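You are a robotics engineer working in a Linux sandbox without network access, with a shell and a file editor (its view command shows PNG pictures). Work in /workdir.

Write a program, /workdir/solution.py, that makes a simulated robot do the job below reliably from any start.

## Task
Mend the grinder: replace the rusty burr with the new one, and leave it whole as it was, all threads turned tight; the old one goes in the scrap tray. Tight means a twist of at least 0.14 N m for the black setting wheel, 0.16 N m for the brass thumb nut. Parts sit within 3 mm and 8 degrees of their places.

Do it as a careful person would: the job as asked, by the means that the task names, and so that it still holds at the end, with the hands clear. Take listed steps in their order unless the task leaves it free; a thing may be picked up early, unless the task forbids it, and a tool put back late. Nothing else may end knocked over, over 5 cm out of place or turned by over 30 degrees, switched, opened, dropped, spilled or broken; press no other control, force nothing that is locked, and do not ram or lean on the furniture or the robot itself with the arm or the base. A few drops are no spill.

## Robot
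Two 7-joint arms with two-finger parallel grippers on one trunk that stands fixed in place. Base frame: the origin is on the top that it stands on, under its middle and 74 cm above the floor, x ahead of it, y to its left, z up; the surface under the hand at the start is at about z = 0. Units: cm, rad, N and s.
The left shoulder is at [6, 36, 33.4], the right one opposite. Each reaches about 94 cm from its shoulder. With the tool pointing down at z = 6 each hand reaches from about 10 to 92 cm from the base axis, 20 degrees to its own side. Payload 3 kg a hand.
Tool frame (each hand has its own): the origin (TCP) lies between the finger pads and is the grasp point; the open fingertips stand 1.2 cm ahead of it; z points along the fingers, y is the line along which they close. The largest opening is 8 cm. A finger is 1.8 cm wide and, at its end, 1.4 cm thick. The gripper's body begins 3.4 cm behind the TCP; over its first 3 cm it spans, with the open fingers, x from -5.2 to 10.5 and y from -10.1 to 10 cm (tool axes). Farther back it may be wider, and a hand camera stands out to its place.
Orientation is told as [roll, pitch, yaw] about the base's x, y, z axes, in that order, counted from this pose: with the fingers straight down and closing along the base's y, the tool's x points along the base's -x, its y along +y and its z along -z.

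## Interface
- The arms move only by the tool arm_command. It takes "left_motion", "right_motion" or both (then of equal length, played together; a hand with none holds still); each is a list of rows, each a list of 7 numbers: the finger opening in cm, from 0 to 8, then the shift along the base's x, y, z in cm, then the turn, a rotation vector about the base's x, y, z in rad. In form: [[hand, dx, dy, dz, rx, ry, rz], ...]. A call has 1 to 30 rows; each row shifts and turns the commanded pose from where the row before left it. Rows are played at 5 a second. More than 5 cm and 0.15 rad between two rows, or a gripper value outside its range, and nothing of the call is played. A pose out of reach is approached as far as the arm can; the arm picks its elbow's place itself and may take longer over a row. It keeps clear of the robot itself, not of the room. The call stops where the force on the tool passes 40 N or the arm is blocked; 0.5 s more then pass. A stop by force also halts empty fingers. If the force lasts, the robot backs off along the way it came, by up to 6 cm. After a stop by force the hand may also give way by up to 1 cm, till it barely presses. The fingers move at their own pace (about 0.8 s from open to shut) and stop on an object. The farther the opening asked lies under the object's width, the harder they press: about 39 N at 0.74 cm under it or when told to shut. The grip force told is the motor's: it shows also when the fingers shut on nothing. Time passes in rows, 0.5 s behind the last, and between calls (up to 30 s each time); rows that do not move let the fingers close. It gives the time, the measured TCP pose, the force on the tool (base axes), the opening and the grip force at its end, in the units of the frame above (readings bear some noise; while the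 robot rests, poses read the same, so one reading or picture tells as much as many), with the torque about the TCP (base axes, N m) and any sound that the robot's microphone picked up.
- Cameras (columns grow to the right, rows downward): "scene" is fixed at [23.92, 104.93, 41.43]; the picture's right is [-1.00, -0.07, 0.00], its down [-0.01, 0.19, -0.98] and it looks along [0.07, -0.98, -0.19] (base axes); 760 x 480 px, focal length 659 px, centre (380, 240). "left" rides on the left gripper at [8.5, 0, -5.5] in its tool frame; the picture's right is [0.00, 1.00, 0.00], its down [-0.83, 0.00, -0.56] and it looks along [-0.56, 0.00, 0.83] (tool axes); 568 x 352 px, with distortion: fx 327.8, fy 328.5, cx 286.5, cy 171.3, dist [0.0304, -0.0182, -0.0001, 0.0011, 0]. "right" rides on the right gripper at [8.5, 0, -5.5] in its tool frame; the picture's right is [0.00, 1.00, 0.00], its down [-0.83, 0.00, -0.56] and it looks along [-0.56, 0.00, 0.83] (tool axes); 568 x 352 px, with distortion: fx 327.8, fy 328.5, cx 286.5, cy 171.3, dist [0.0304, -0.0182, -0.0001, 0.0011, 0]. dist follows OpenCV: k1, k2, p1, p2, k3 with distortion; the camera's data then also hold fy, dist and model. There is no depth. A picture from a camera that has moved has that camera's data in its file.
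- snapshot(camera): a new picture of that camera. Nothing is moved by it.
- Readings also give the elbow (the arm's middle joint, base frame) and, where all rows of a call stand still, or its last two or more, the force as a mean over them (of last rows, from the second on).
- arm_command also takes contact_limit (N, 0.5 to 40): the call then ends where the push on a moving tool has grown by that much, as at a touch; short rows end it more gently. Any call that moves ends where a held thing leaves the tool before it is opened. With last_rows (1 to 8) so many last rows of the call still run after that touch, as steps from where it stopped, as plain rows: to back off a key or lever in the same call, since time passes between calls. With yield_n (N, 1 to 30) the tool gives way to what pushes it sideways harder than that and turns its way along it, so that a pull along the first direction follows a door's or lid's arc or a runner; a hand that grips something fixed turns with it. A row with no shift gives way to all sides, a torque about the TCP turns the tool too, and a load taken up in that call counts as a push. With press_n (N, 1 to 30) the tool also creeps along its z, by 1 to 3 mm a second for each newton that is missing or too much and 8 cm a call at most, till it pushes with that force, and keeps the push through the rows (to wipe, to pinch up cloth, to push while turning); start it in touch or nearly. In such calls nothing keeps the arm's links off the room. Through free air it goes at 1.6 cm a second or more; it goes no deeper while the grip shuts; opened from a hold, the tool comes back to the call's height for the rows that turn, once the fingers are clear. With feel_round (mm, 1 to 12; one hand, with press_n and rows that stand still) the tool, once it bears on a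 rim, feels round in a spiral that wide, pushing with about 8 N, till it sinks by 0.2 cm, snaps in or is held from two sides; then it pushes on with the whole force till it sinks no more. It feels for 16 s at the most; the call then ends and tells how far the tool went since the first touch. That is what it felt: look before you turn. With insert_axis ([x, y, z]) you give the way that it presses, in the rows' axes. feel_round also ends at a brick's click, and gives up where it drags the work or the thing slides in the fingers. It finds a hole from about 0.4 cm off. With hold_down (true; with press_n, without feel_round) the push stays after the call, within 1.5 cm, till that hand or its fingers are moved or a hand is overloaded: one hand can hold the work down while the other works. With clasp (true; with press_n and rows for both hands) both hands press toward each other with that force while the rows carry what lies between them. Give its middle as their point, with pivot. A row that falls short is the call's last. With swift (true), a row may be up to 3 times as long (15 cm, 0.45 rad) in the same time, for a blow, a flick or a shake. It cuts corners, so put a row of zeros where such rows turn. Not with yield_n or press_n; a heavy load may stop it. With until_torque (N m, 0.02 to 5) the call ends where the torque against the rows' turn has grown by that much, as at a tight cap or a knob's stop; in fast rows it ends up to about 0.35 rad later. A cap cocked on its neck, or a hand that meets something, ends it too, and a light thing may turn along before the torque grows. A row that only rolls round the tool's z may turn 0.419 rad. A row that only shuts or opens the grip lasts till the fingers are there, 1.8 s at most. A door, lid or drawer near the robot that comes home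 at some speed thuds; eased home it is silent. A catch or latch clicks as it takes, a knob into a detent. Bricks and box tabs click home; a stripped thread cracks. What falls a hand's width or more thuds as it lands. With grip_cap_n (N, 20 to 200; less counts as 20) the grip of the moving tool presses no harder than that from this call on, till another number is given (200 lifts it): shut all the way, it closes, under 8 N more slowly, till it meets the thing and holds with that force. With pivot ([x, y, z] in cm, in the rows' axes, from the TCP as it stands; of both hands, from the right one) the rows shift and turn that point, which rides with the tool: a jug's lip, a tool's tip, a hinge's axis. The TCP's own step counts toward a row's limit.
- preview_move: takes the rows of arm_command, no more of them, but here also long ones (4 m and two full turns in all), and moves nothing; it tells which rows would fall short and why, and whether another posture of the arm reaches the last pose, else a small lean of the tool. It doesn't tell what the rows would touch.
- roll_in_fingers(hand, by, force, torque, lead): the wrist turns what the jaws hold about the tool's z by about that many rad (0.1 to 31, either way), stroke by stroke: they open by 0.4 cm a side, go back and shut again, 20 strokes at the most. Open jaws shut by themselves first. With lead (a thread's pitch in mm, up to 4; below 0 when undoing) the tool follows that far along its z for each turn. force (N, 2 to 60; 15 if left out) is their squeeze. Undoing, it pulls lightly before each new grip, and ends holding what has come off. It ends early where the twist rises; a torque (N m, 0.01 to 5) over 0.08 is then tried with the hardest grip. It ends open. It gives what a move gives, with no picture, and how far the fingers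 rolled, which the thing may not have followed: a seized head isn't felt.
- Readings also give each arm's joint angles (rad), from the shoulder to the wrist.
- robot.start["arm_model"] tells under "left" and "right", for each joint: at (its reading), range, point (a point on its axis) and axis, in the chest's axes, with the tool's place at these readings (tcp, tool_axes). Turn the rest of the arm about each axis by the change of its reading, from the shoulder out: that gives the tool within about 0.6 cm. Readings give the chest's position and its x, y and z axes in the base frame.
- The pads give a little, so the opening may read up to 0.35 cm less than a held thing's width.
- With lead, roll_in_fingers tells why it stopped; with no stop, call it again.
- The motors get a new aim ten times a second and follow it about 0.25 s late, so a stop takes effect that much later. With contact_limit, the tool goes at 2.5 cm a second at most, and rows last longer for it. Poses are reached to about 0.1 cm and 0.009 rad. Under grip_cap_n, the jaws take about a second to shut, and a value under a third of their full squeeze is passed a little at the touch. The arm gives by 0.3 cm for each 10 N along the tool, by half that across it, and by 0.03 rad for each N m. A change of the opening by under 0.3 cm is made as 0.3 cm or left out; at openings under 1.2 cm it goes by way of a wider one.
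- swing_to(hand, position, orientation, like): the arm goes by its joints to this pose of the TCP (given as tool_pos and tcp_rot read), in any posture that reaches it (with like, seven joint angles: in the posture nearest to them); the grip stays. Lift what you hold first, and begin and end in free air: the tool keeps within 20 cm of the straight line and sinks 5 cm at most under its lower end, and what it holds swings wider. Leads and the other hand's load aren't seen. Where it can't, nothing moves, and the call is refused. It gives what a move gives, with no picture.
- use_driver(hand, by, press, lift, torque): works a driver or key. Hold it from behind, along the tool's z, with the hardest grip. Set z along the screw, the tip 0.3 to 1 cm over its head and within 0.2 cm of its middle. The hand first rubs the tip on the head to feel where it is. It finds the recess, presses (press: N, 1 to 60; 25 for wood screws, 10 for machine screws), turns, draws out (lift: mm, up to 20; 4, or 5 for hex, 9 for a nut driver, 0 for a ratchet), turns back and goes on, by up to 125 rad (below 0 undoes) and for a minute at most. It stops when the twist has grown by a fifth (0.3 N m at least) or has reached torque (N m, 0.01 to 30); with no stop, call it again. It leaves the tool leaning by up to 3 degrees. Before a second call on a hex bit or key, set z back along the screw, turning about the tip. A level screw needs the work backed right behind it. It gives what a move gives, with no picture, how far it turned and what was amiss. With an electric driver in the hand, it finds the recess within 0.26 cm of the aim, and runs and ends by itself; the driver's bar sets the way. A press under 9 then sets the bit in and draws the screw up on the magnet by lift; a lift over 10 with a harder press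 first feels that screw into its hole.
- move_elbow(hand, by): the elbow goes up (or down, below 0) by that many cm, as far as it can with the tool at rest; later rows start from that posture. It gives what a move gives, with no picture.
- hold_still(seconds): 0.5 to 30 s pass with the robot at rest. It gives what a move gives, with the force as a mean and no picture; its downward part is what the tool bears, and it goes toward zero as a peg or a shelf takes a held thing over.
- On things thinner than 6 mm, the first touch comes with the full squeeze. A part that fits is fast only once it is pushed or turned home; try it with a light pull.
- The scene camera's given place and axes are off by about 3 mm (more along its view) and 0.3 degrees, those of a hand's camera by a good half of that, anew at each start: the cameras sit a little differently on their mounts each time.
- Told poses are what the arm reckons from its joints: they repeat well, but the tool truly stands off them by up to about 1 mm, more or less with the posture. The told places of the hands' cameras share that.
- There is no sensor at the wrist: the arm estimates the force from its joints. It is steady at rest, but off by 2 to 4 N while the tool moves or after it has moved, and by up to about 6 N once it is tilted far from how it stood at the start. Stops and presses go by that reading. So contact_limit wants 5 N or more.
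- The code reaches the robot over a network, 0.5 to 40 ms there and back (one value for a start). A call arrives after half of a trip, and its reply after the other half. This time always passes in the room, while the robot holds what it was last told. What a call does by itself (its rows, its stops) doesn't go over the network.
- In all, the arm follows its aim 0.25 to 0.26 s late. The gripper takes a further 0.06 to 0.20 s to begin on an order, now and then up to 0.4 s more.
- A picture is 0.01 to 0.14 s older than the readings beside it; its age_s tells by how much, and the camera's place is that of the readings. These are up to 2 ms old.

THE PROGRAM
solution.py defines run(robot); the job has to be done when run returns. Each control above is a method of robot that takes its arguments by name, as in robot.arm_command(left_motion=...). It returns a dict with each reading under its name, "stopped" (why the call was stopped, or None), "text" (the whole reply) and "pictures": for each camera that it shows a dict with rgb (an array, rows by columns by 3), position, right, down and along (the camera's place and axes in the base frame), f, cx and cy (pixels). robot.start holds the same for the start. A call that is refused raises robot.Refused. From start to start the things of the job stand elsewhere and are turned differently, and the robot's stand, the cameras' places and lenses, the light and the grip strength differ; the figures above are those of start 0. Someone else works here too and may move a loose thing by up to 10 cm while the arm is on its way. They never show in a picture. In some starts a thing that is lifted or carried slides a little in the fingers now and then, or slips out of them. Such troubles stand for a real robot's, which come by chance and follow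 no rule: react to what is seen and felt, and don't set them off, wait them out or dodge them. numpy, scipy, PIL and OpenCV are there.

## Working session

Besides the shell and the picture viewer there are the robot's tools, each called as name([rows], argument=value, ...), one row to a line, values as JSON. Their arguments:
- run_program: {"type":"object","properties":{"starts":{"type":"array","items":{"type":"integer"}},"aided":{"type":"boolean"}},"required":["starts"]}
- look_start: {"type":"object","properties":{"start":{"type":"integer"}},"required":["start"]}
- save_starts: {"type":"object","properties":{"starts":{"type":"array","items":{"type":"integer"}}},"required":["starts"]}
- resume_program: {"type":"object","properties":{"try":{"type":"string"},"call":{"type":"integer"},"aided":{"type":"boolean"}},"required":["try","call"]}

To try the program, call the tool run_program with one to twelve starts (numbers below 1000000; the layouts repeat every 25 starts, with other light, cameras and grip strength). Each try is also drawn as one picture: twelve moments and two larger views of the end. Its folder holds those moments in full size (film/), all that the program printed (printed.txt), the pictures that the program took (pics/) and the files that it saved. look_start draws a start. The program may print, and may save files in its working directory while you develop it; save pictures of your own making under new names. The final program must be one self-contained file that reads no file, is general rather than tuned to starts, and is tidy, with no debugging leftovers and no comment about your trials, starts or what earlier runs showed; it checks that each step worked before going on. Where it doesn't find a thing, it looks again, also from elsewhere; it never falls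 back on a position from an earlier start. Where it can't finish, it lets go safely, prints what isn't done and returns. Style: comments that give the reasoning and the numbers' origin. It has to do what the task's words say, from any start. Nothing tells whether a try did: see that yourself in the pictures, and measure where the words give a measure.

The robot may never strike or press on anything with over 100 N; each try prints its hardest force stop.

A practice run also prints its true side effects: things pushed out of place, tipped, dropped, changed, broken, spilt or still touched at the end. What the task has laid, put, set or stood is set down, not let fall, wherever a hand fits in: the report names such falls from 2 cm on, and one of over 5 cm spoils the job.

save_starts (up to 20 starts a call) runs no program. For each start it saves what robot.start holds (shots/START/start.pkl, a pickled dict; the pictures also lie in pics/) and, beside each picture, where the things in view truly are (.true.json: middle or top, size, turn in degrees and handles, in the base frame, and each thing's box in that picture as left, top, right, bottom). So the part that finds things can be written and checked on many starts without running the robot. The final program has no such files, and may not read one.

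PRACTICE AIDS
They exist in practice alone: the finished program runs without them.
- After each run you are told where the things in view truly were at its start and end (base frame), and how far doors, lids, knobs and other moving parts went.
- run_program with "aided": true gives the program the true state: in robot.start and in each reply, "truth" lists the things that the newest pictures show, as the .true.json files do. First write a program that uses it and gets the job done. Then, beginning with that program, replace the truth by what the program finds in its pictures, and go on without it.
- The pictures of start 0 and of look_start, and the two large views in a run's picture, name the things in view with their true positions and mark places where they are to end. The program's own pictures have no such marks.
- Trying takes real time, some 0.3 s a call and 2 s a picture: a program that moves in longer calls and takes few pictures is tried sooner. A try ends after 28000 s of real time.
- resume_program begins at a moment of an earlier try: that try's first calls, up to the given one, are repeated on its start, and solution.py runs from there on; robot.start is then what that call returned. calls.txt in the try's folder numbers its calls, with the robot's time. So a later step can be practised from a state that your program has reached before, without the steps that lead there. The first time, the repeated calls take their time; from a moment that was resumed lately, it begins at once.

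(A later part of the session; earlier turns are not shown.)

```bash
cd /workdir; cat dev/src/d_arm.py
```

```text
# ------------------------------------------------------------------------------------------------
# Arms
# ------------------------------------------------------------------------------------------------

TOOL_DOWN = np.diag([-1.0, 1.0, -1.0])  # the tool's axes at roll = pitch = yaw = 0
ROW_TURN = 0.14  # a row may turn 0.15 rad ...
ROW_ROLL = 0.418  # ... or 0.419 rad if it only rolls about the tool's z
CALL_ROWS = 30
HIGH = 46.0  # the hands start at up to this height, so the room is free there
LEANS = (-0.7, 1.15)  # the hand leans no farther, to keep the wrist off the table


@dataclass
class Pose:
    """A pose of the tool.  Its fingers always close along a level line.

    yaw is the heading of the side that faces away from the camera; it counts on past a half
    turn, as the wrist does.  lean tips the gripper's body toward that side and so lifts the camera.
    """
    tcp: np.ndarray
    yaw: float
    lean: float = 0.0

    @property
    def turn(self):
        return turn_about(UP, self.yaw) @ turn_about([0, 1, 0], self.lean) @ TOOL_DOWN

    def near(self, other):
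        return np.linalg.norm(self.tcp - other.tcp) + abs(self.yaw - other.yaw) + abs(self.lean - other.lean) < 0.01

    def shifted(self, shift):
        return Pose(self.tcp + shift, self.yaw, self.lean)

    def at_height(self, z):
        return self.shifted((z - self.tcp[2]) * UP)


class Arm:
    """One arm: its readings, what it can reach, and its moves."""

    def __init__(self, robot, side):
        self.robot, self.side = robot, side
        self.outward = 1.0 if side == 'left' else -1.0
        self.reply = robot.start
        self.load = None  # the part in the fingers
        self.span = 0.0  # the width at which they last shut
        self.mount = np.zeros(6)  # shift and turn by which the camera sits off its told place
        self.cast = None  # the camera's colour cast
        self.opening = min(self.reading('width'), 8.0)
        model = robot.start['arm_model'][side]
        shoulder, elbow, wrist = np.array(model['point'])[[0, 3, 4]]
        tool_z = self.turn[:, 2]
        self.shoulder = shoulder + robot.start['chest position']
        self.upper_arm = np.linalg.norm(elbow - shoulder)
        self.forearm = np.linalg.norm(wrist - elbow)
        self.hand_length = (model['tcp'] - wrist) @ tool_z
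        self.wrist_offset = np.linalg.norm(np.cross(model['tcp'] - wrist, tool_z))
        self.roll_middle = np.mean(model['range'][6])
        self.roll_span = np.ptp(model['range'][6]) / 2
        self.resume()

    def reading(self, name):
        return self.reply[f'{self.side}_{name}']

    @property
    def tcp(self):
        return np.array(self.reading('tool_pos'))

    @property
    def turn(self):
        return Rotation.from_euler('xyz', self.reading('tcp_rot')).as_matrix() @ TOOL_DOWN

    def resume(self):
        """Count on from the measured pose, as the robot does after a stop."""
        self.aim = self.tcp, self.turn
        x, y, z = self.turn.T
        yaw = np.arctan2(-y[0], y[1])
        self.pose = self.make_pose(self.tcp, yaw, np.arctan2(x[2], -z[2]))

    def bearing(self, point):
        return np.arctan2(point[1] - self.shoulder[1], point[0] - self.shoulder[0])

    def middle_yaw(self, point):
        """The yaw that has joint 7 in the middle of its range."""
        return self.bearing(point) + self.outward * self.roll_middle

    def make_pose(self, tcp, yaw, lean=0.0):
        """The pose with its yaw counted the way round that the wrist can get there."""
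        middle = self.middle_yaw(tcp)
        return Pose(np.array(tcp, float), middle + wrap(yaw - middle), lean)

    def posture(self, pose):
        """Roughly: elbow, wrist and flange with the elbow up, and the least slack of the joints (rad).

        The wrist's centre lies beside the tool's axis, toward the forearm, and the forearm's
        slope follows from the wrist's centre; a few rounds settle both.  Joint 6 bends 0.58 rad
        past straight, so the wrist keeps its side till the forearm is about that much steeper.
        """
        x, _, z = pose.turn.T
        flange = pose.tcp - self.hand_length * z
        along = heading(self.bearing(flange))
        for _ in range(4):
            beside = unit(along - (along @ z) * z)
            wrist = flange - self.wrist_offset * beside
            span = np.linalg.norm(wrist - self.shoulder)
            corner = (span ** 2 + self.forearm ** 2 - self.upper_arm ** 2) / (2 * span * self.forearm)
            slope = np.arcsin((wrist[2] - self.shoulder[2]) / span) - np.arccos(np.clip(corner, -1, 1))
            out = heading(self.bearing(wrist))
            along = np.cos(slope + 0.3) * out + np.sin(slope + 0.3) * UP
        elbow = wrist - self.forearm * (np.cos(slope) * out + np.sin(slope) * UP)
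        # Joint 7 follows the yaw, and makes up for joint 5 where the wrist bends to the side.
        # Short of range for either, the arm would swing its elbow out and down, onto the table.
        roll = self.outward * (pose.yaw - self.middle_yaw(flange))
        aside = wrap(-self.outward * np.arctan2(np.cross(beside, -x) @ z, -beside @ x) - self.roll_middle - roll)
        slack = min(self.roll_span - max(abs(roll), abs(roll + aside)), 2.3 - abs(aside),
                    np.arccos(np.clip(along @ z, -1, 1)) - 0.1,  # joint 6's stop
                    (span - 21) / 10,  # the elbow's stop, at about 20 cm from the shoulder
                    (self.upper_arm + self.forearm - 0.7 - span) / 6)  # stretched out
        return np.array([elbow, wrist, flange]), slack

    def line(self, goal, step):
        """Poses on the straight way from the last asked pose to the goal."""
        start = self.pose
        swing = np.hypot(goal.yaw - start.yaw, goal.lean - start.lean)
        count = int(max(np.linalg.norm(goal.tcp - start.tcp) / step, swing / ROW_TURN)) + 1
        return [Pose(start.tcp + k * (goal.tcp - start.tcp), start.yaw + k * (goal.yaw - start.yaw),
                     start.lean + k * (goal.lean - start.lean))
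                for k in np.arange(1, count + 1) / count]

    def polar(self, pose):
        """A pose as reach and bearing from the shoulder, height, yaw and lean."""
        return np.array([apart(pose.tcp, self.shoulder), self.bearing(pose.tcp), pose.tcp[2], pose.yaw, pose.lean])

    def from_polar(self, reach, bearing, z, yaw, lean=0.0):
        return Pose(self.shoulder * [1, 1, 0] + reach * heading(bearing) + z * UP, yaw, lean)

    def arc(self, start, goal, step=4.0):
        """Poses on a curve round the shoulder; unlike a line it never cuts in toward the arm."""
        a, b = self.polar(start), self.polar(goal)
        length = np.linalg.norm((b - a)[:3] * [1, max(a[0], b[0]), 1])
        count = int(max(length / step, np.linalg.norm((b - a)[3:]) / ROW_TURN)) + 1
        return [self.from_polar(*values) for values in np.linspace(a, b, count + 1)[1:]]

    def rows(self, poses):
        """Rows through the poses, rounded as the robot rounds them, and the aim they end at."""
        (tcp, turn), rows = self.aim, []
        for pose in poses:
            shift = np.round(pose.tcp - tcp, 2)
            swing = np.round(Rotation.from_matrix(pose.turn @ turn.T).as_rotvec(), 3)
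            tcp, turn = tcp + shift, turn_about(swing, 1) @ turn
            rows.append([self.opening, *shift, *swing])
        return rows, (tcp, turn)

    def can_play(self, poses):
        """Ask the robot whether it could follow the poses; it knows its own body best."""
        poses = poses[::-(len(poses) // CALL_ROWS + 1)][::-1]
        reply = self.robot.preview_move(**{f'{self.side}_motion': np.array(self.rows(poses)[0]).tolist()})
        return f'{self.side} hand would fall short' not in reply

    def command(self, rows, **options):
        """Play rows; True if they ran to their end.  Raises Lost if the load has gone."""
        self.reply = self.robot.arm_command(**{f'{self.side}_motion': np.array(rows, float).tolist()}, **options)
        stopped = self.reply['stopped']
        if stopped or 'press_n' in options:
            self.resume()
        if self.load and self.reading('width') < self.span / 2:
            lost, self.load = self.load, None
            lost.follow(self)
            raise Lost(f'the {lost.name} slipped out of the fingers', lost)
        return not stopped

    def play(self, poses, **options):
        for first in range(0, len(poses), CALL_ROWS):
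            batch = poses[first:first + CALL_ROWS]
            rows, self.aim = self.rows(batch)
            self.pose = batch[-1]
            if not self.command(rows, **options):
                return False
        return True

    def move(self, goal, step=3.0, **options):
        return self.play(self.line(goal, step), **options)

    def shift(self, by, step=3.0, **options):
        return self.move(self.pose.shifted(by), step, **options)

    def settle(self, goal):
        """Go to a pose close by, and trim off the millimetre by which the arm may miss it."""
        self.move(goal, 1.0)
        for _ in range(2):
            miss = goal.tcp - self.tcp
            if np.linalg.norm(miss[:2]) < 0.025 and abs(miss[2]) < 0.06:
                break
            self.shift(miss)

    def stretch_out(self, bearing, z):
        """Reach out level, with the shoulder facing the hand and the upper arm leaning toward it."""
        tcp = self.from_polar(60, bearing, z, bearing).tcp
        self.reply = self.robot.swing_to(hand=self.side, position=tcp.tolist(), orientation=[0, 0, float(bearing)],
                                         like=[float(-self.outward * bearing), 0.1, 0, 1.6, 0, 1.3, 0])
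        self.resume()

    def raise_elbow(self):
        """The arm lets its elbow drift outward, or swings it there at a tight spot; posture() has it up."""
        if np.linalg.norm(self.posture(self.pose)[0][0] - self.reading('elbow')) > 9:
            self.reply = self.robot.move_elbow(hand=self.side, by=30)

    def look(self):
        return View(self.robot.snapshot(camera=self.side)['pictures'][self.side], self)

    def open(self, opening):
        self.load, self.opening = None, opening
        self.command([[opening] + [0] * 6])

    def release(self):
        self.open(min(self.reading('width') + 1.0, 8.0))

    def grip(self, part, squeeze=40.0):
        """Shut the fingers on a part with at most that force."""
        self.opening = 0.0
        self.command([[0] * 7], grip_cap_n=squeeze)
        self.span = self.reading('width')
        # The pads give by 0.35 cm at most; a fallen part may be caught anywhere, but is nowhere under 1.2 cm.
        if self.span < 0.8 or (abs(self.span - part.width) > 0.35 and not part.tumbled):
            raise Lost(f'the fingers did not shut on the {part.name}', part)

    def roll(self, yaw, rise=0.0):
        """Roll the upright tool about its own axis to a yaw, in the longest rows allowed."""
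        count = int(abs(yaw - self.pose.yaw) / ROW_ROLL) + 1
        turns = np.diff(np.round(np.linspace(0, yaw - self.pose.yaw, count + 1), 3))
        rises = np.diff(np.round(np.linspace(0, rise, count + 1), 2))
        self.aim = self.aim[0] + rises.sum() * UP, turn_about(UP, turns.sum()) @ self.aim[1]
        self.pose = Pose(self.pose.tcp + rises.sum() * UP, self.pose.yaw + turns.sum())
        return self.command([[self.opening, 0, 0, dz, 0, 0, a] for dz, a in zip(rises, turns)])

    def feel_down(self, reach, force):
        """Press the load down and feel round in a spiral (reach in mm) till it finds its hole."""
        self.command([[0] * 7] * 2, press_n=force, feel_round=reach, insert_axis=[0, 0, -1])


def hand_boxes(opening):
    """The gripper as boxes in the tool's axes: rows of (lower corner, upper corner)."""
    gap = opening / 2
    boxes = [[(-2.1, -10.2, -5.0), (2.1, 10.2, -3.4)],  # the palm's narrow front
             [(-3.2, -10.4, -10.5), (3.2, 10.4, -4.8)],  # its body
             [(-5.2, -3.0, -10.0), (-3.0, 3.0, -4.3)],  # the box on its back
             [(7.0, -2.5, -9.0), (10.6, 2.5, -3.6)],  # the camera
             [(3.0, -2.5, -11.5), (9.5, 2.5, -6.5)]]  # the camera's bracket
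    for side in (-1, 1):
        for thick, z0, z1 in ((1.4, -1.0, 1.2), (2.7, -3.4, -1.0)):  # a finger's end and its root
            y0, y1 = sorted([side * gap, side * (gap + thick)])
            boxes.append([(-0.95, y0, z0), (0.95, y1, z1)])
    return np.array(boxes)


def hand_corners(opening):
    return np.array([corner for box in hand_boxes(opening) for corner in itertools.product(*box.T)])


def hand_depth(ups):
    """How far the gripper reaches under the TCP, with a millimetre to spare, given the way up in its axes."""
    return 0.1 - (hand_corners(0.0) @ ups.T).min(0)


def landing_leans(part):
    """Leans at which to set a held part down, and how far from upright each leaves it.

    The first raises it most, the second just enough to tip it the same way, and the third is the
    easiest for the arm.  The camera on one side and the box on the other limit the lean near the
    table; a fallen part is let go of from up to 1.2 cm if that is what it takes.
    """
    leans = np.append(np.linspace(*LEANS, 60), np.clip(part.upright_lean(), *LEANS))
    ups = np.column_stack([np.sin(leans), 0 * leans, -np.cos(leans)])
    falls = np.maximum(hand_depth(ups) - part.depth(ups), 0)
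    tilts = np.arccos(np.clip(ups @ part.in_hand[1][:, 2], -1, 1))
    heights = part.depth(ups) + ups @ (part.in_hand[0] + part.in_hand[1] @ part.shape.cloud.mean(0))  # of its middle
    costs = (np.maximum(tilts - 0.3, 0) + 0.2 * tilts + 0.08 * falls + 0.02 * heights + 0.01 * np.abs(leans),
             np.abs(leans - 0.2) + 10 * part.resting_tilt(tilts + 0.05), np.abs(leans - 0.2))
    best = [np.argmin(np.where(falls < 1.2, cost, np.inf)) for cost in costs]
    return leans[best], tilts[best]


def trunk_balls(working, idle):
    """The robot's post, the arms' bases and the idle upper arm as balls: rows of (x, y, z, radius)."""
    balls = [(0, 0, 3, 5.2), (1.5, 0, 9, 5), (-6, 0, 10, 5)]
    balls += [(-0.23 * (z - 10), 0, z, 3.2) for z in range(14, 80, 4)]
    for arm, height in ((working, 30), (idle, 70)):
        x, y, _ = arm.shoulder
        balls += [(x, y, z, 6) for z in range(15, height, 5)] + [(x - 9, y, 2, 9)]
        # The foot, with the margin that the robot keeps from it: 11 cm round up to 15 cm high.
        balls += [(*point, 3.5) for z in (2, 7, 11.5) for point in circle(7.5, z, count=14) + [x, y, 0]]
        side = heading(arm.bearing(arm.tcp) + np.pi / 2)
        balls += [(*(arm.shoulder + k * side), 6.2) for k in (-7.5, -4, 0, 4, 7.5)]
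    return np.array(balls, float)


class Room:
    """How much room one arm has at a pose, among balls that stand for all else."""

    PLENTY = 4.0
    THICKNESS = np.array([[5.5], [6.0], [6.0], [5.0], [4.5], [4.0]])  # the radii of the links

    def __init__(self, arm, balls, opening, load=None):
        self.corners = hand_corners(opening)
        self.bodies = [(np.zeros(3), np.eye(3), hand_boxes(opening))]  # place and axes on the tool, and boxes in those axes
        if load:
            self.bodies.append((*load.in_hand, np.array([[corners.min(0), corners.max(0)] for corners in load.shape.corners])))
        self.arm, self.balls = arm, balls

    def clearance(self, pose):
        """The least gap to anything, in cm; below zero if the pose is out of reach."""
        (elbow, wrist, flange), slack = self.arm.posture(pose)
        turn = pose.turn
        if slack < 0.1 or pose.tcp[2] + (self.corners @ turn[2]).min() < -0.05:
            return 10 * min(slack - 0.1, 0.0) - 0.1
        centres, radii = self.balls[:, :3], self.balls[:, 3]
        gaps = [self.PLENTY]
        near = np.linalg.norm(centres - pose.tcp, axis=1) - radii < 21
        for place, axes, boxes in self.bodies if near.any() else ():
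            local = (((centres[near] - pose.tcp) @ turn - place) @ axes)[:, None]
            outside = np.maximum(np.maximum(boxes[:, 0] - local, local - boxes[:, 1]), 0)
            gaps.append((np.sqrt((outside ** 2).sum(2).min(1)) - radii[near]).min())
        # The forearm reaches round the wrist on the trunk's side, 13 cm out; when the elbow drifts,
        # that bulge swings back by up to 0.4 rad.
        z = turn[:, 2]
        bulge = wrist + 8.5 * self.arm.outward * unit(np.cross(z, flange - wrist))
        swung = flange + turn_about(z, 0.4 * self.arm.outward) @ (bulge - flange)
        ends = np.array([(pose.tcp - 15 * z, flange - 4 * z), (flange, wrist), (wrist, elbow),
                         (wrist, bulge), (bulge, swung), (bulge, (wrist + elbow) / 2)])
        runs, offsets = ends[:, 1] - ends[:, 0], centres - ends[:, :1]
        along = (offsets @ runs[..., None])[..., 0]
        shares = np.clip(along / (runs ** 2).sum(1)[:, None], 0, 1)
        squares = (offsets ** 2).sum(2) - 2 * shares * along + shares ** 2 * (runs ** 2).sum(1)[:, None]
        return min(*gaps, (np.sqrt(np.abs(squares)) - radii - self.THICKNESS).min())

    def merit(self, pose):
        """Rates a pose to work at, coming from above: room counts first, then slack in the joints."""
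        gap = self.clearance(pose)
        for rise in (4, 8):
            if gap > 0.2:
                gap = min(gap, self.clearance(pose.shifted(rise * UP)))
        if gap <= 0.2:
            return -np.inf
        return 2 * np.sqrt(gap) + 3 * min(self.arm.posture(pose)[1], 0.6)


class Route:
    """The clear ways of a hand from where it is to a goal, each as a list of corners."""

    def __init__(self, arm, room, goal):
        self.arm, self.room, self.start, self.goal = arm, room, arm.pose, goal
        self.tightest = min(room.clearance(self.start) - 0.05, 0.2)

    def clear(self, a, b):
        """A way keeps 0.9 cm from things, and 0.2 cm over its ends; it may leave a start that is tighter."""
        for pose in self.arm.arc(a, b, 2.0)[::-1]:
            over = min(apart(pose.tcp, self.start.tcp) + 5 * abs(pose.yaw - self.start.yaw),
                       apart(pose.tcp, self.goal.tcp) + 5 * abs(pose.yaw - self.goal.yaw)) < 1.0
            leaving = np.linalg.norm(pose.tcp - self.start.tcp) < 5.0 and self.tightest < 0.2
            if self.room.clearance(pose) < (self.tightest if leaving else 0.2 if over else 0.9):
                return False
        return True

    def plain(self):
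        """Ways up, across and down, short ones first.

        Across is either straight round the shoulder, with the hand turning early, evenly or late,
        or by a detour that swings nearer to the shoulder or farther from it.
        """
        arm, start, goal, ways = self.arm, self.start, self.goal, []
        low, high = sorted([start.tcp[2], goal.tcp[2]])
        bearing, sweep = arm.bearing(start.tcp), arm.bearing(goal.tcp) - arm.bearing(start.tcp)
        detours = [[], [Pose(goal.tcp, start.yaw + sweep, start.lean)], [Pose(start.tcp, goal.yaw - sweep, goal.lean)]]
        for reach, roll in itertools.product((32, 40, 48), np.linspace(start.yaw, goal.yaw - sweep, 3)):
            detours.append([arm.from_polar(reach, bearing + k * sweep, 0, roll + k * sweep) for k in (0.2, 0.8)])
            detours.append([arm.from_polar(reach, (bearing + sweep / 2) / 2, 0, roll + sweep / 2)])
        for z in (*np.arange(high, max(high, HIGH) + 0.1, 3.0), *np.arange(high - 3, max(low, 20), -3.0)):
            for detour in detours:
                corners = [pose.at_height(z) for pose in (start, *detour, goal)]
                length = sum(apart(a.tcp, b.tcp) for a, b in zip(corners, corners[1:]))
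                ways.append((length + 2 * abs(z - high) + 5 * len(detour), [start, *corners, goal]))
        for _, corners in sorted(ways, key=lambda way: way[0]):
            if all(self.clear(a, b) for a, b in list(zip(corners, corners[1:]))[::-1]):
                yield corners

    def winding(self):
        """Ways through a net of free poses, strewn round both ends and between them, for tight places."""
        ends = np.array([self.arm.polar(self.start), self.arm.polar(self.goal)])
        scale = np.array([1, 45, 1, 10, 15])  # about how far the hand moves for each
        dice = np.random.default_rng(0)
        shares = dice.uniform(-0.5, 1.5, (900, 1)).clip(0, 1)
        strewn = ends[0] + shares * (ends[1] - ends[0]) + dice.normal(0, 1, (900, 5)) * dice.uniform(1, 14, (900, 1)) / scale
        strewn[:, 2] += dice.uniform(0, 1, 900) ** 3 * (HIGH - strewn[:, 2])
        free = (node for node in strewn if node[2] > 6 and self.room.clearance(self.arm.from_polar(*node)) > 1.5)
        nodes = np.array([*ends, *itertools.islice(free, 250)])
        poses = [self.arm.from_polar(*node) for node in nodes]
        costs = 3 + np.linalg.norm((nodes[:, None] - nodes) * scale, axis=2) ** 1.2
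        checked = set()
        for _ in range(300):  # take the shortest way, and strike out its first hop that is not clear
            before = dijkstra(costs, indices=1, return_predecessors=True)[1]
            if before[0] < 0:
                return
            way = [0]
            while way[-1] != 1:
                way.append(before[way[-1]])
            for a, b in zip(way, way[1:]):
                if (a, b) not in checked and not self.clear(poses[a], poses[b]):
                    break
                checked.add((a, b))
            else:
                yield [poses[index] for index in way]
                a, b = way[len(way) // 2 - 1], way[len(way) // 2]
            costs[a, b] = costs[b, a] = np.inf
```

```bash
cd /workdir; sed -n 1,400p dev/src/e_job.py
```

```text
# ------------------------------------------------------------------------------------------------
# The job
# ------------------------------------------------------------------------------------------------

YAWS = np.arange(24) * TURN / 24
STRAIGHT_DOWN = np.radians(34)  # the lean at which a hand's camera looks straight down
TRIES = 16  # for bringing one part to one place; relays and rightings count too
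SEEN = 0.4  # edges suit the right pose by 0.45 to 0.8, and bare table by under 0.35
LUMP = 0.5  # a part scores 0.6 or more as a lump, the table's grain and other things' edges under 0.4
KNOWN = 0.58  # edges and colour together, of a part that is searched for
FOUND = 0.75  # the merit that find() gives a thing in its right place is 0.85 or more


class Job:
    def __init__(self, robot):
        self.robot = robot
        self.arms = [Arm(robot, 'left'), Arm(robot, 'right')]
        self.grinder, self.tray, self.board = Thing('grinder', BODY), Thing('scrap tray', TRAY), Thing('board', BOARD)
        self.parts = make_parts()
        self.nut, self.crank, self.wheel, self.hopper, self.rusty, self.new = self.parts
        self.table = None
        self.missing = []  # things that are to be searched for
        self.working = None  # the arm that is out over the table
        self.mechanic = None  # the arm that works on the stack from above

    def steps(self):
        stack = [self.nut, self.crank, self.wheel, self.hopper]
        yield 'find the things', self.survey
        for part in stack:
            yield f'take off the {part.name}', lambda part=part: self.bring(part, self.table_poses)
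        yield 'put the rusty burr in the tray', lambda: self.bring(self.rusty, self.tray_poses)
        for part in [self.new] + stack[::-1]:
            yield f'put on the {part.name}' + ' tight' * (part.pitch > 0), lambda part=part: self.bring(part, self.shaft_poses)
        yield 'check the work', self.check

    def other(self, arm):
        return self.arms[arm is self.arms[0]]

    # -- where things are

    def restack(self):
        """Make the grinder's shape carry the parts that are on it, and give those their places."""
        self.grinder.shape = BODY
        for part in self.parts:
            if part.mounted:
                self.grinder.shape = self.grinder.shape.carrying(part.shape, part.seat + part.rise)
                if self.grinder.place is not None:
                    part.stand(self.grinder.place + (part.seat + part.rise) * UP, self.grinder.yaw)

    def things(self, *but):
        """What is known to stand about."""
        away = self.missing + [arm.load for arm in self.arms]
        loose = [part for part in self.parts if not part.mounted and part not in away]
        return [thing for thing in (self.grinder, self.tray, self.board, *loose)
                if thing.place is not None and thing not in but]

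    def on_floor(self, spots):
        """The spots, each at the level of what stands there."""
        spots = spots * [1, 1, 0]
        for thing, half, level in ((self.board, 4.6, 0.6), (self.tray, 5.2, 0.4), (self.grinder, 5.5, 7.04)):
            spots[np.abs((spots - thing.place) @ thing.turn)[:, :2].max(1) < half, 2] = level
        return spots

    def room(self, arm, opening, *but, load=None):
        points = np.vstack([thing.world(thing.shape.cloud) for thing in self.things(*but, load)] + [self.table.walls])
        balls = np.vstack([np.pad(points, ((0, 0), (0, 1))), trunk_balls(arm, self.other(arm))])
        return Room(arm, balls, opening, load)

    # -- moving about

    def travel(self, arm, goal):
        """Take the hand to a pose by a short way that is clear; False if there is none."""
        arm.raise_elbow()
        route = Route(arm, self.room(arm, arm.span if arm.load else arm.opening, load=arm.load), goal)
        for corners in itertools.chain(itertools.islice(route.plain(), 8), itertools.islice(route.winding(), 3)):
            legs = [arm.arc(a, b) for a, b in zip(corners, corners[1:]) if not a.near(b)]
            if legs and not arm.can_play(sum(legs, [])):
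                continue
            for leg in legs:
                if not arm.play(leg):
                    raise Lost(f'the {arm.side} arm met something on its way')
                arm.raise_elbow()
            return True
        return False

    def travel_to_best(self, arm, poses, rise):
        """Go to above the first of the poses that can be reached, and give that pose."""
        for pose in poses[:12]:
            above = pose.at_height(rise(pose.tcp[2]))
            if self.travel(arm, above) and arm.can_play(arm.line(pose, 3.0)):
                return pose
        raise NoWay(f'the {arm.side} arm finds no way there')

    def swing(self, arm, stations):
        """Take an empty hand, high up, through stations given as bearing and reach from its shoulder."""
        for bearing, reach in stations:
            if not self.travel(arm, arm.from_polar(reach, bearing, HIGH + 2, bearing)):
                raise Stuck(f'the {arm.side} arm cannot swing round')

    def rest(self, arm):
        """Swing an arm round, folded, and unfold it with its back to the grinder.

        The shoulder is much broader than deep, so that leaves the other hand the most room.
        """
        away = arm.outward * np.clip(np.pi + arm.outward * arm.bearing(self.grinder.place), 1.6, 2.4)
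        ahead = -0.25 * arm.outward
        if abs(arm.reading('joint angles')[2]) > TURN / 4:  # the shoulder has its back to the hand, and would run out of range
            self.swing(arm, [(ahead, 60)])
            arm.stretch_out(ahead, HIGH + 2)
        self.swing(arm, [(ahead, 30), (away, 30)])
        arm.stretch_out(away, HIGH + 2)

    def use(self, arm):
        if arm is not self.working:
            self.rest(self.working)
            self.swing(arm, [(arm.bearing(arm.tcp), 30), (-0.25 * arm.outward, 30)])
            self.working = arm

    # -- choosing how to hold and where to put

    @staticmethod
    def ranked(arm, rated):
        """The usable ones of (merit, pose) pairs, best first; less turning of the wrist breaks ties."""
        rated = [(merit - 0.15 * abs(pose.yaw - arm.pose.yaw), pose) for merit, pose in rated if merit > -np.inf]
        return [pose for _, pose in sorted(rated, key=lambda pair: -pair[0])]

    def stroke(self, arm, part):
        """The longest range of yaws through which the hand can turn a threaded part."""
        room = self.room(arm, part.opening, self.grinder)
        tcp = self.grinder.place + (part.seat + part.grip) * UP
        yaws = arm.middle_yaw(tcp) + np.linspace(-2.5, 2.5, 51)
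        runs, count = ndimage.label([room.clearance(Pose(tcp, yaw)) > 1.0 for yaw in yaws])
        if not count:
            raise NoWay(f'there is no room to turn the {part.name}')
        return yaws[runs == np.argmax(np.bincount(runs)[1:]) + 1][[0, -1]]

    def rate_grasps(self, arm, part, for_shaft):
        """(merit, pose) pairs for gripping a part; for_shaft, only in ways with which it can go on there."""
        if part.mounted and part.pitch:  # best at the beginning of a stroke
            return [(-yaw, Pose(part.place + part.grip * UP, yaw)) for yaw in np.linspace(*self.stroke(arm, part), 5)]
        under = self.grinder if part.mounted else self.board if apart(part.place, self.board.place) < 7 else None
        # The palm would meet the shaft's top, so a burr goes on and off it in a leaning hand.
        # Otherwise the hand leans only to keep away from something close by.
        leans = [part.lean] if part.mounted or for_shaft else [0.0, -0.3, 0.4, 0.8]
        rated = [] if part.fallen else self.rate_upright(arm, part, self.room(arm, part.opening, part, under), leans)
        if for_shaft:
            at_shaft = None
            for index, (merit, pose) in enumerate(rated):
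                if part.holds or at_shaft is None:
                    part.hold(pose)
                    at_shaft = max(merit for merit, _ in self.rate_shaft(arm, part))
                rated[index] = min(merit, at_shaft) + 0.5 * merit, pose
        elif not rated and not part.mounted:
            rated = [(merit - 4, pose) for merit, pose in self.rate_anyhow(arm, part, self.room(arm, part.opening, under))]
        return rated

    @staticmethod
    def rate_upright(arm, part, room, leans):
        """Grasps of an upright part about its axis."""
        rated = []
        for lean, hold in itertools.product(leans, part.holds or YAWS):
            on_board = 0.3 < part.place[2] < 1  # which has a rim
            height = max(part.grip, hand_depth(Pose(UP, 0.0, lean).turn[2]) + 0.25 * on_board)
            pose = arm.make_pose(part.place + height * UP, part.yaw - hold, lean)
            merit = room.merit(pose) - (3 + 2 * abs(lean)) * (lean != leans[0])
            if part.shape is CRANK:  # best squarely across the bar, with the knob away from the camera
                merit -= 4 * abs(wrap(hold, np.pi)) + 3 * (np.cos(hold) < 0)
            if merit > -np.inf:
                rated.append((merit, pose))
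        return rated

    @staticmethod
    def rate_anyhow(arm, part, room, quarters=range(4), skews=(0.0, -0.25, 0.25, -0.5, 0.5)):
        """Grasps of a part as it lies, rated by how far leaning the other way then raises it.

        Gripped across its axis it goes from its side to upright, or from upside down to its side.
        Gripped by its ends it stays as it lies, but can be taken out of a tight place.
        """
        x, y, z = part.turn[:, 2]
        floor = part.world(part.shape.extremes)[:, 2].min()
        rated = []
        for quarter, askew in itertools.product(quarters, skews):
            yaw = np.arctan2(y, x) + quarter * TURN / 4 + askew
            handles = part.handles if quarter % 2 == 0 or abs(z) > 0.95 else [part.shape.corners[0].mean(0) * UP]
            for handle, lean in itertools.product(handles, np.linspace(*LEANS, 19)):
                turn = Pose(UP, yaw, lean).turn
                tcp = part.world(handle) - 0.4 * turn[:, 2]  # toward the fingertips, where the hand is freer to lean
                lift = max(floor + hand_depth(turn[2]) + 0.15 * (floor > 0.3) - tcp[2], 0)
                pose = arm.make_pose(tcp + lift * UP, yaw, lean)
                merit = room.merit(pose) if lift < 0.35 else -np.inf
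                if merit > -np.inf:
                    part.hold(pose)
                    merit -= 8 * max(landing_leans(part)[1][0], 0.2) + 0.5 * abs(lean - 0.3) + 4 * abs(askew) * (abs(z) < 0.95)
                    rated.append((merit, pose))
        return rated

    def seated(self, arm, part, yaw, height):
        """The pose in which the hand holds a part upright on the shaft's line, at that height."""
        lean = part.upright_lean()
        if part.holds:  # the part's own yaw counts, so the hand's follows from it
            ahead = Pose(UP, 0.0, lean).turn @ part.in_hand[1][:, 0]
            yaw = self.grinder.yaw - np.arctan2(ahead[1], ahead[0])
        return arm.make_pose(self.grinder.place + height * UP - Pose(UP, yaw, lean).turn @ part.in_hand[0], yaw, lean)

    def rate_shaft(self, arm, part):
        room = self.room(arm, part.width + 1, self.grinder, load=part)
        poses = [self.seated(arm, part, yaw, part.seat + part.entry) for yaw in ([0.0] if part.holds else YAWS)]
        return [(min(room.merit(pose), room.merit(pose.shifted((SHAFT_TOP - part.seat - 6) * UP)) if part.lean else np.inf), pose)
                for pose in poses]

    def shaft_poses(self, arm, part):
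        return self.ranked(arm, self.rate_shaft(arm, part))

    @staticmethod
    def landing(arm, part, spot, yaw, lean):
        """The pose in which the held part, or else the hand, just comes down to a spot."""
        turn = Pose(UP, yaw, lean).turn
        offset = np.append(turn[:2] @ part.in_hand[0], -max(part.depth(turn[2]), hand_depth(turn[2])))
        return arm.make_pose(spot - offset, yaw, lean)

    def tray_poses(self, arm, part):
        """A leaning hand is low at its back; so near the rim it leans less, and the burr rocks upright."""
        room = self.room(arm, part.width + 1, load=part)
        rated = []
        for lean in {round(np.clip(part.upright_lean(), 0, most), 2) for most in (0.0, 0.3, 0.55)}:
            for yaw in self.tray.yaw + YAWS:
                pose = self.landing(arm, part, self.tray.place + 0.4 * UP, yaw, lean)
                rated.append((room.merit(pose) + lean, pose))
        return self.ranked(arm, rated)

    def table_poses(self, arm, part, heir=None):
        """Poses that stand a part on free table near the grinder, where the heir can take it up for the shaft."""
        heir = heir or (self.mechanic if not part.lean else arm)
        spots = self.table.cells[ndimage.binary_erosion(self.table.top, iterations=4)]
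        away = lambda point: np.hypot(*(spots - point).T[:2])
        scores = 0.5 * np.minimum(self.table.gap(spots), 14) - 0.25 * np.maximum(away(self.grinder.place), 19)
        for user in {arm, heir}:
            scores -= 0.4 * np.maximum(np.abs(away(user.shoulder) - 50) - 12, 0)
        # The gripper is 21 cm long: count room up to 11 cm from all that stands about, and 14 from the robot.
        bounds = [(thing.world(thing.shape.cloud.mean(0)), np.ptp(thing.shape.cloud[:, 0]) / 2, 11) for thing in self.things(part)]
        bounds += [(np.zeros(3), 7, 14)] + [(user.shoulder, 11, 14) for user in self.arms]
        for middle, radius, plenty in bounds:
            scores += np.where(away(middle) > radius + 5, 0.4 * np.minimum(away(middle) - radius, plenty), -np.inf)
        room, heirs_room = self.room(arm, part.opening, load=part), self.room(heir, part.opening, part)
        leans = np.unique(landing_leans(part)[0][:3 if part.tumbled else 1])
        retraced = heir is arm and abs(part.lean - leans[0]) < 0.1 and not part.tumbled  # taken up as it is put down
        rated, good = [], 0
        for index, lean in itertools.product(peaks(scores, spots, 70, 4.0), leans):
            poses = [self.landing(arm, part, spots[index], yaw, lean) for yaw in YAWS]
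            handles = spots[index] + [pose.turn @ part.in_hand[1] @ part.handles[0] for pose in poses]  # the crank's is far out
            poses = self.ranked(arm, [(room.merit(pose), pose) for pose, gap in zip(poses, self.table.gap(handles)) if gap > 4])
            for _ in range(2 if retraced else 4):
                if poses:
                    outlook = 0.0 if retraced else self.outlook(heir, heirs_room, part, poses[0])
                    rated.append((scores[index] + room.merit(poses[0]) + outlook, poses[0]))
                    good += outlook > -4
                    poses = [pose for pose in poses if abs(pose.yaw - poses[0].yaw) > 0.7]
            if good >= 12 * len(leans) or len(rated) >= 150:
                break
        return self.ranked(arm, rated)

    def outlook(self, arm, room, part, pose):
        """How upright a part that is let go of at a pose ends, and how well an arm could take it up.

        The third best grasp counts, as the robot may refuse some.
        """
        part = replace(part)
        part.follow(pose)
        bonus = 8 * part.tumbled - 3 * part.tilt  # less can be asked of a part that has fallen
        part.come_to_rest(part.place * [1, 1, 0])
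        if part.fallen:
            rated = [(merit - 4, pose) for merit, pose in self.rate_anyhow(arm, part, room, (0, 2), (0.0,))]
        else:
            rated = self.rate_upright(arm, part, room, [part.lean])
        return sorted([-25.0] * 3 + [merit for merit, _ in rated])[-3] + bonus - 6 * part.tilt

    def choose(self, part, goal, barred):
        """The arm that takes a part on, its grasps, and where it puts the part.

        If no arm reaches both the part and the goal, one stands it down for the other;
        and a fallen part is stood up first.
        """
        first = self.working if part.lean else self.mechanic
        arms = sorted(self.arms, key=lambda arm: arm is not first)
        for arm in arms if not part.fallen else ():
            if (arm, 'take') in barred or (arm, 'put') in barred or (goal == self.shaft_poses and not part.lean and arm is not first):
                continue
            grasps = self.ranked(arm, self.rate_grasps(arm, part, goal == self.shaft_poses))
            if grasps:
                part.hold(grasps[0])
                if goal(arm, part):
                    return arm, grasps, goal
        rated = {arm: self.rate_grasps(arm, part, False) for arm in arms if (arm, 'take') not in barred}
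        if any(rated.values()):
            arm = max(rated, key=lambda arm: max([-np.inf] + [merit for merit, _ in rated[arm]]) + 3 * (arm is first))
            turn = Pose(UP, 0.0, part.lean).turn
            part.in_hand = -part.grip * turn[2], turn.T  # as it will be held once it stands elsewhere
            heirs = [heir for heir in arms[::-1] if (heir, 'put') not in barred and goal(heir, replace(part, tumbled=False))]
            heir = self.mechanic if self.mechanic in heirs or not heirs else heirs[0]
            return arm, self.ranked(arm, rated[arm]), lambda *how: self.table_poses(*how, heir)
        raise Stuck(f'no hand can get at the {part.name}')

    # -- taking and putting

    def bring(self, part, goal):
        """Take a part from wherever it is to the goal, starting afresh when something is amiss."""
        barred = set()  # what the robot has refused, though the rough model of the arms allows it
        for _ in range(TRIES):
            try:
                self.recover(barred)
                if self.is_at(part, goal):
                    return
                arm, grasps, target = self.choose(part, goal, barred)
                self.use(arm)
                self.take(arm, part, grasps)
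                barred -= {(arm, 'take') for arm in self.arms}
                if target == self.shaft_poses:
                    return self.put_on_shaft(arm, part)
                self.set_down(arm, part, target)
            except Lost as trouble:
                print(f'Trying again: {trouble}.')
                if isinstance(trouble, NoWay):
                    barred.add((self.working, 'put' if self.working.load else 'take'))
                elif trouble.thing and trouble.thing not in self.missing:
                    self.missing.append(trouble.thing)
        raise Stuck(f'the {part.name} did not get there in {TRIES} tries')

    def is_at(self, part, goal):
        """Whether a part, as last seen, stands on the table or lies in the tray, if that is the goal."""
        if part.mounted or goal == self.shaft_poses:
            return False
        level = self.on_floor(part.place[None])[0, 2]
        return level == 0.4 if goal == self.tray_poses else level < 1 and not part.fallen

    def recover(self, barred):
        """Stand down what the hand still holds, and search for what is missing."""
        arm = self.working
        self.stand_down(arm, self.other(arm) if (arm, 'put') in barred else None)
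        if self.missing:
            self.withdraw(arm)
        while self.missing:
            self.search(self.missing[-1])
            self.missing.pop()

    def withdraw(self, arm):
        """Open the fingers and lift them over the parts on the table, or over the stack if they are at it."""
        arm.open(min(max(arm.opening, arm.reading('width') + 1.0, 4.0), 8.0))
        at_shaft = self.grinder.place is not None and apart(arm.tcp, self.grinder.place) < 8 and arm.tcp[2] > self.hopper.seat
        arm.move(arm.pose.at_height(max(arm.pose.tcp[2], SHAFT_TOP + 4.2 if at_shaft else 9.0)), 1.5)

    def stand_down(self, arm, heir=None):
        if arm.load:
            self.draw_off(arm)
            self.set_down(arm, arm.load, lambda *how: self.table_poses(*how, heir))

    def reach_for(self, arm, part, grasps):
        """Bring the open fingers round a part.  It may be moved at any time, so look till the last."""
        arm.open(part.opening)
        watched = self.grinder if part.mounted else part
        grasp = self.travel_to_best(arm, grasps, lambda z: max(z + 4, SHAFT_TOP + 4.2) if part.mounted else z + 6)
        place, turn = part.place, part.turn
        for rise in (arm.pose.tcp[2] - grasp.tcp[2], 0.0):
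            if not rise and not arm.move(pose, 0.5, contact_limit=8) and arm.tcp[2] > pose.tcp[2] + 0.15:
                raise Lost(f'the fingers met something on their way to the {part.name}', part)
            self.see(arm, watched)
            swing = Rotation.from_matrix(part.turn @ turn.T).as_rotvec()[2] * (not part.round)
            pose = Pose(part.place + turn_about(UP, swing) @ (grasp.tcp - place), grasp.yaw + swing, grasp.lean).at_height(grasp.tcp[2])
            if apart(pose.tcp, grasp.tcp) > 1.0 or abs(swing) > 0.25:
                raise Lost(f'the {part.name} has moved')
            if rise:
                arm.move(pose.shifted(rise * UP))
        arm.settle(pose)

    def take(self, arm, part, grasps):
        self.reach_for(arm, part, grasps)
        part.hold(arm)
        if part.mounted and part.pitch:
            self.unscrew(arm, part)
        else:
            arm.grip(part)
        arm.load = part
        part.hold(arm)
        if not part.tumbled:
            part.in_hand[0][1] = 0.0  # the fingers have centred it
        if part.mounted:
            part.mounted = False
            self.restack()
            self.draw_off(arm)
        else:
            arm.shift(3 * UP)

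    def draw_off(self, arm):
        """Lift the load till it is clear of the shaft, gently, for the grinder stands loose."""
        arm.load.follow(arm)
        rise = SHAFT_TOP + 1.3 - arm.load.place[2]
        if rise <= 0 or apart(arm.load.place, self.grinder.place) > 2:
            return
        start = arm.pose
        for count in range(1, 13):
            if arm.move(arm.pose.at_height(start.tcp[2] + rise), 0.5, contact_limit=10):
```

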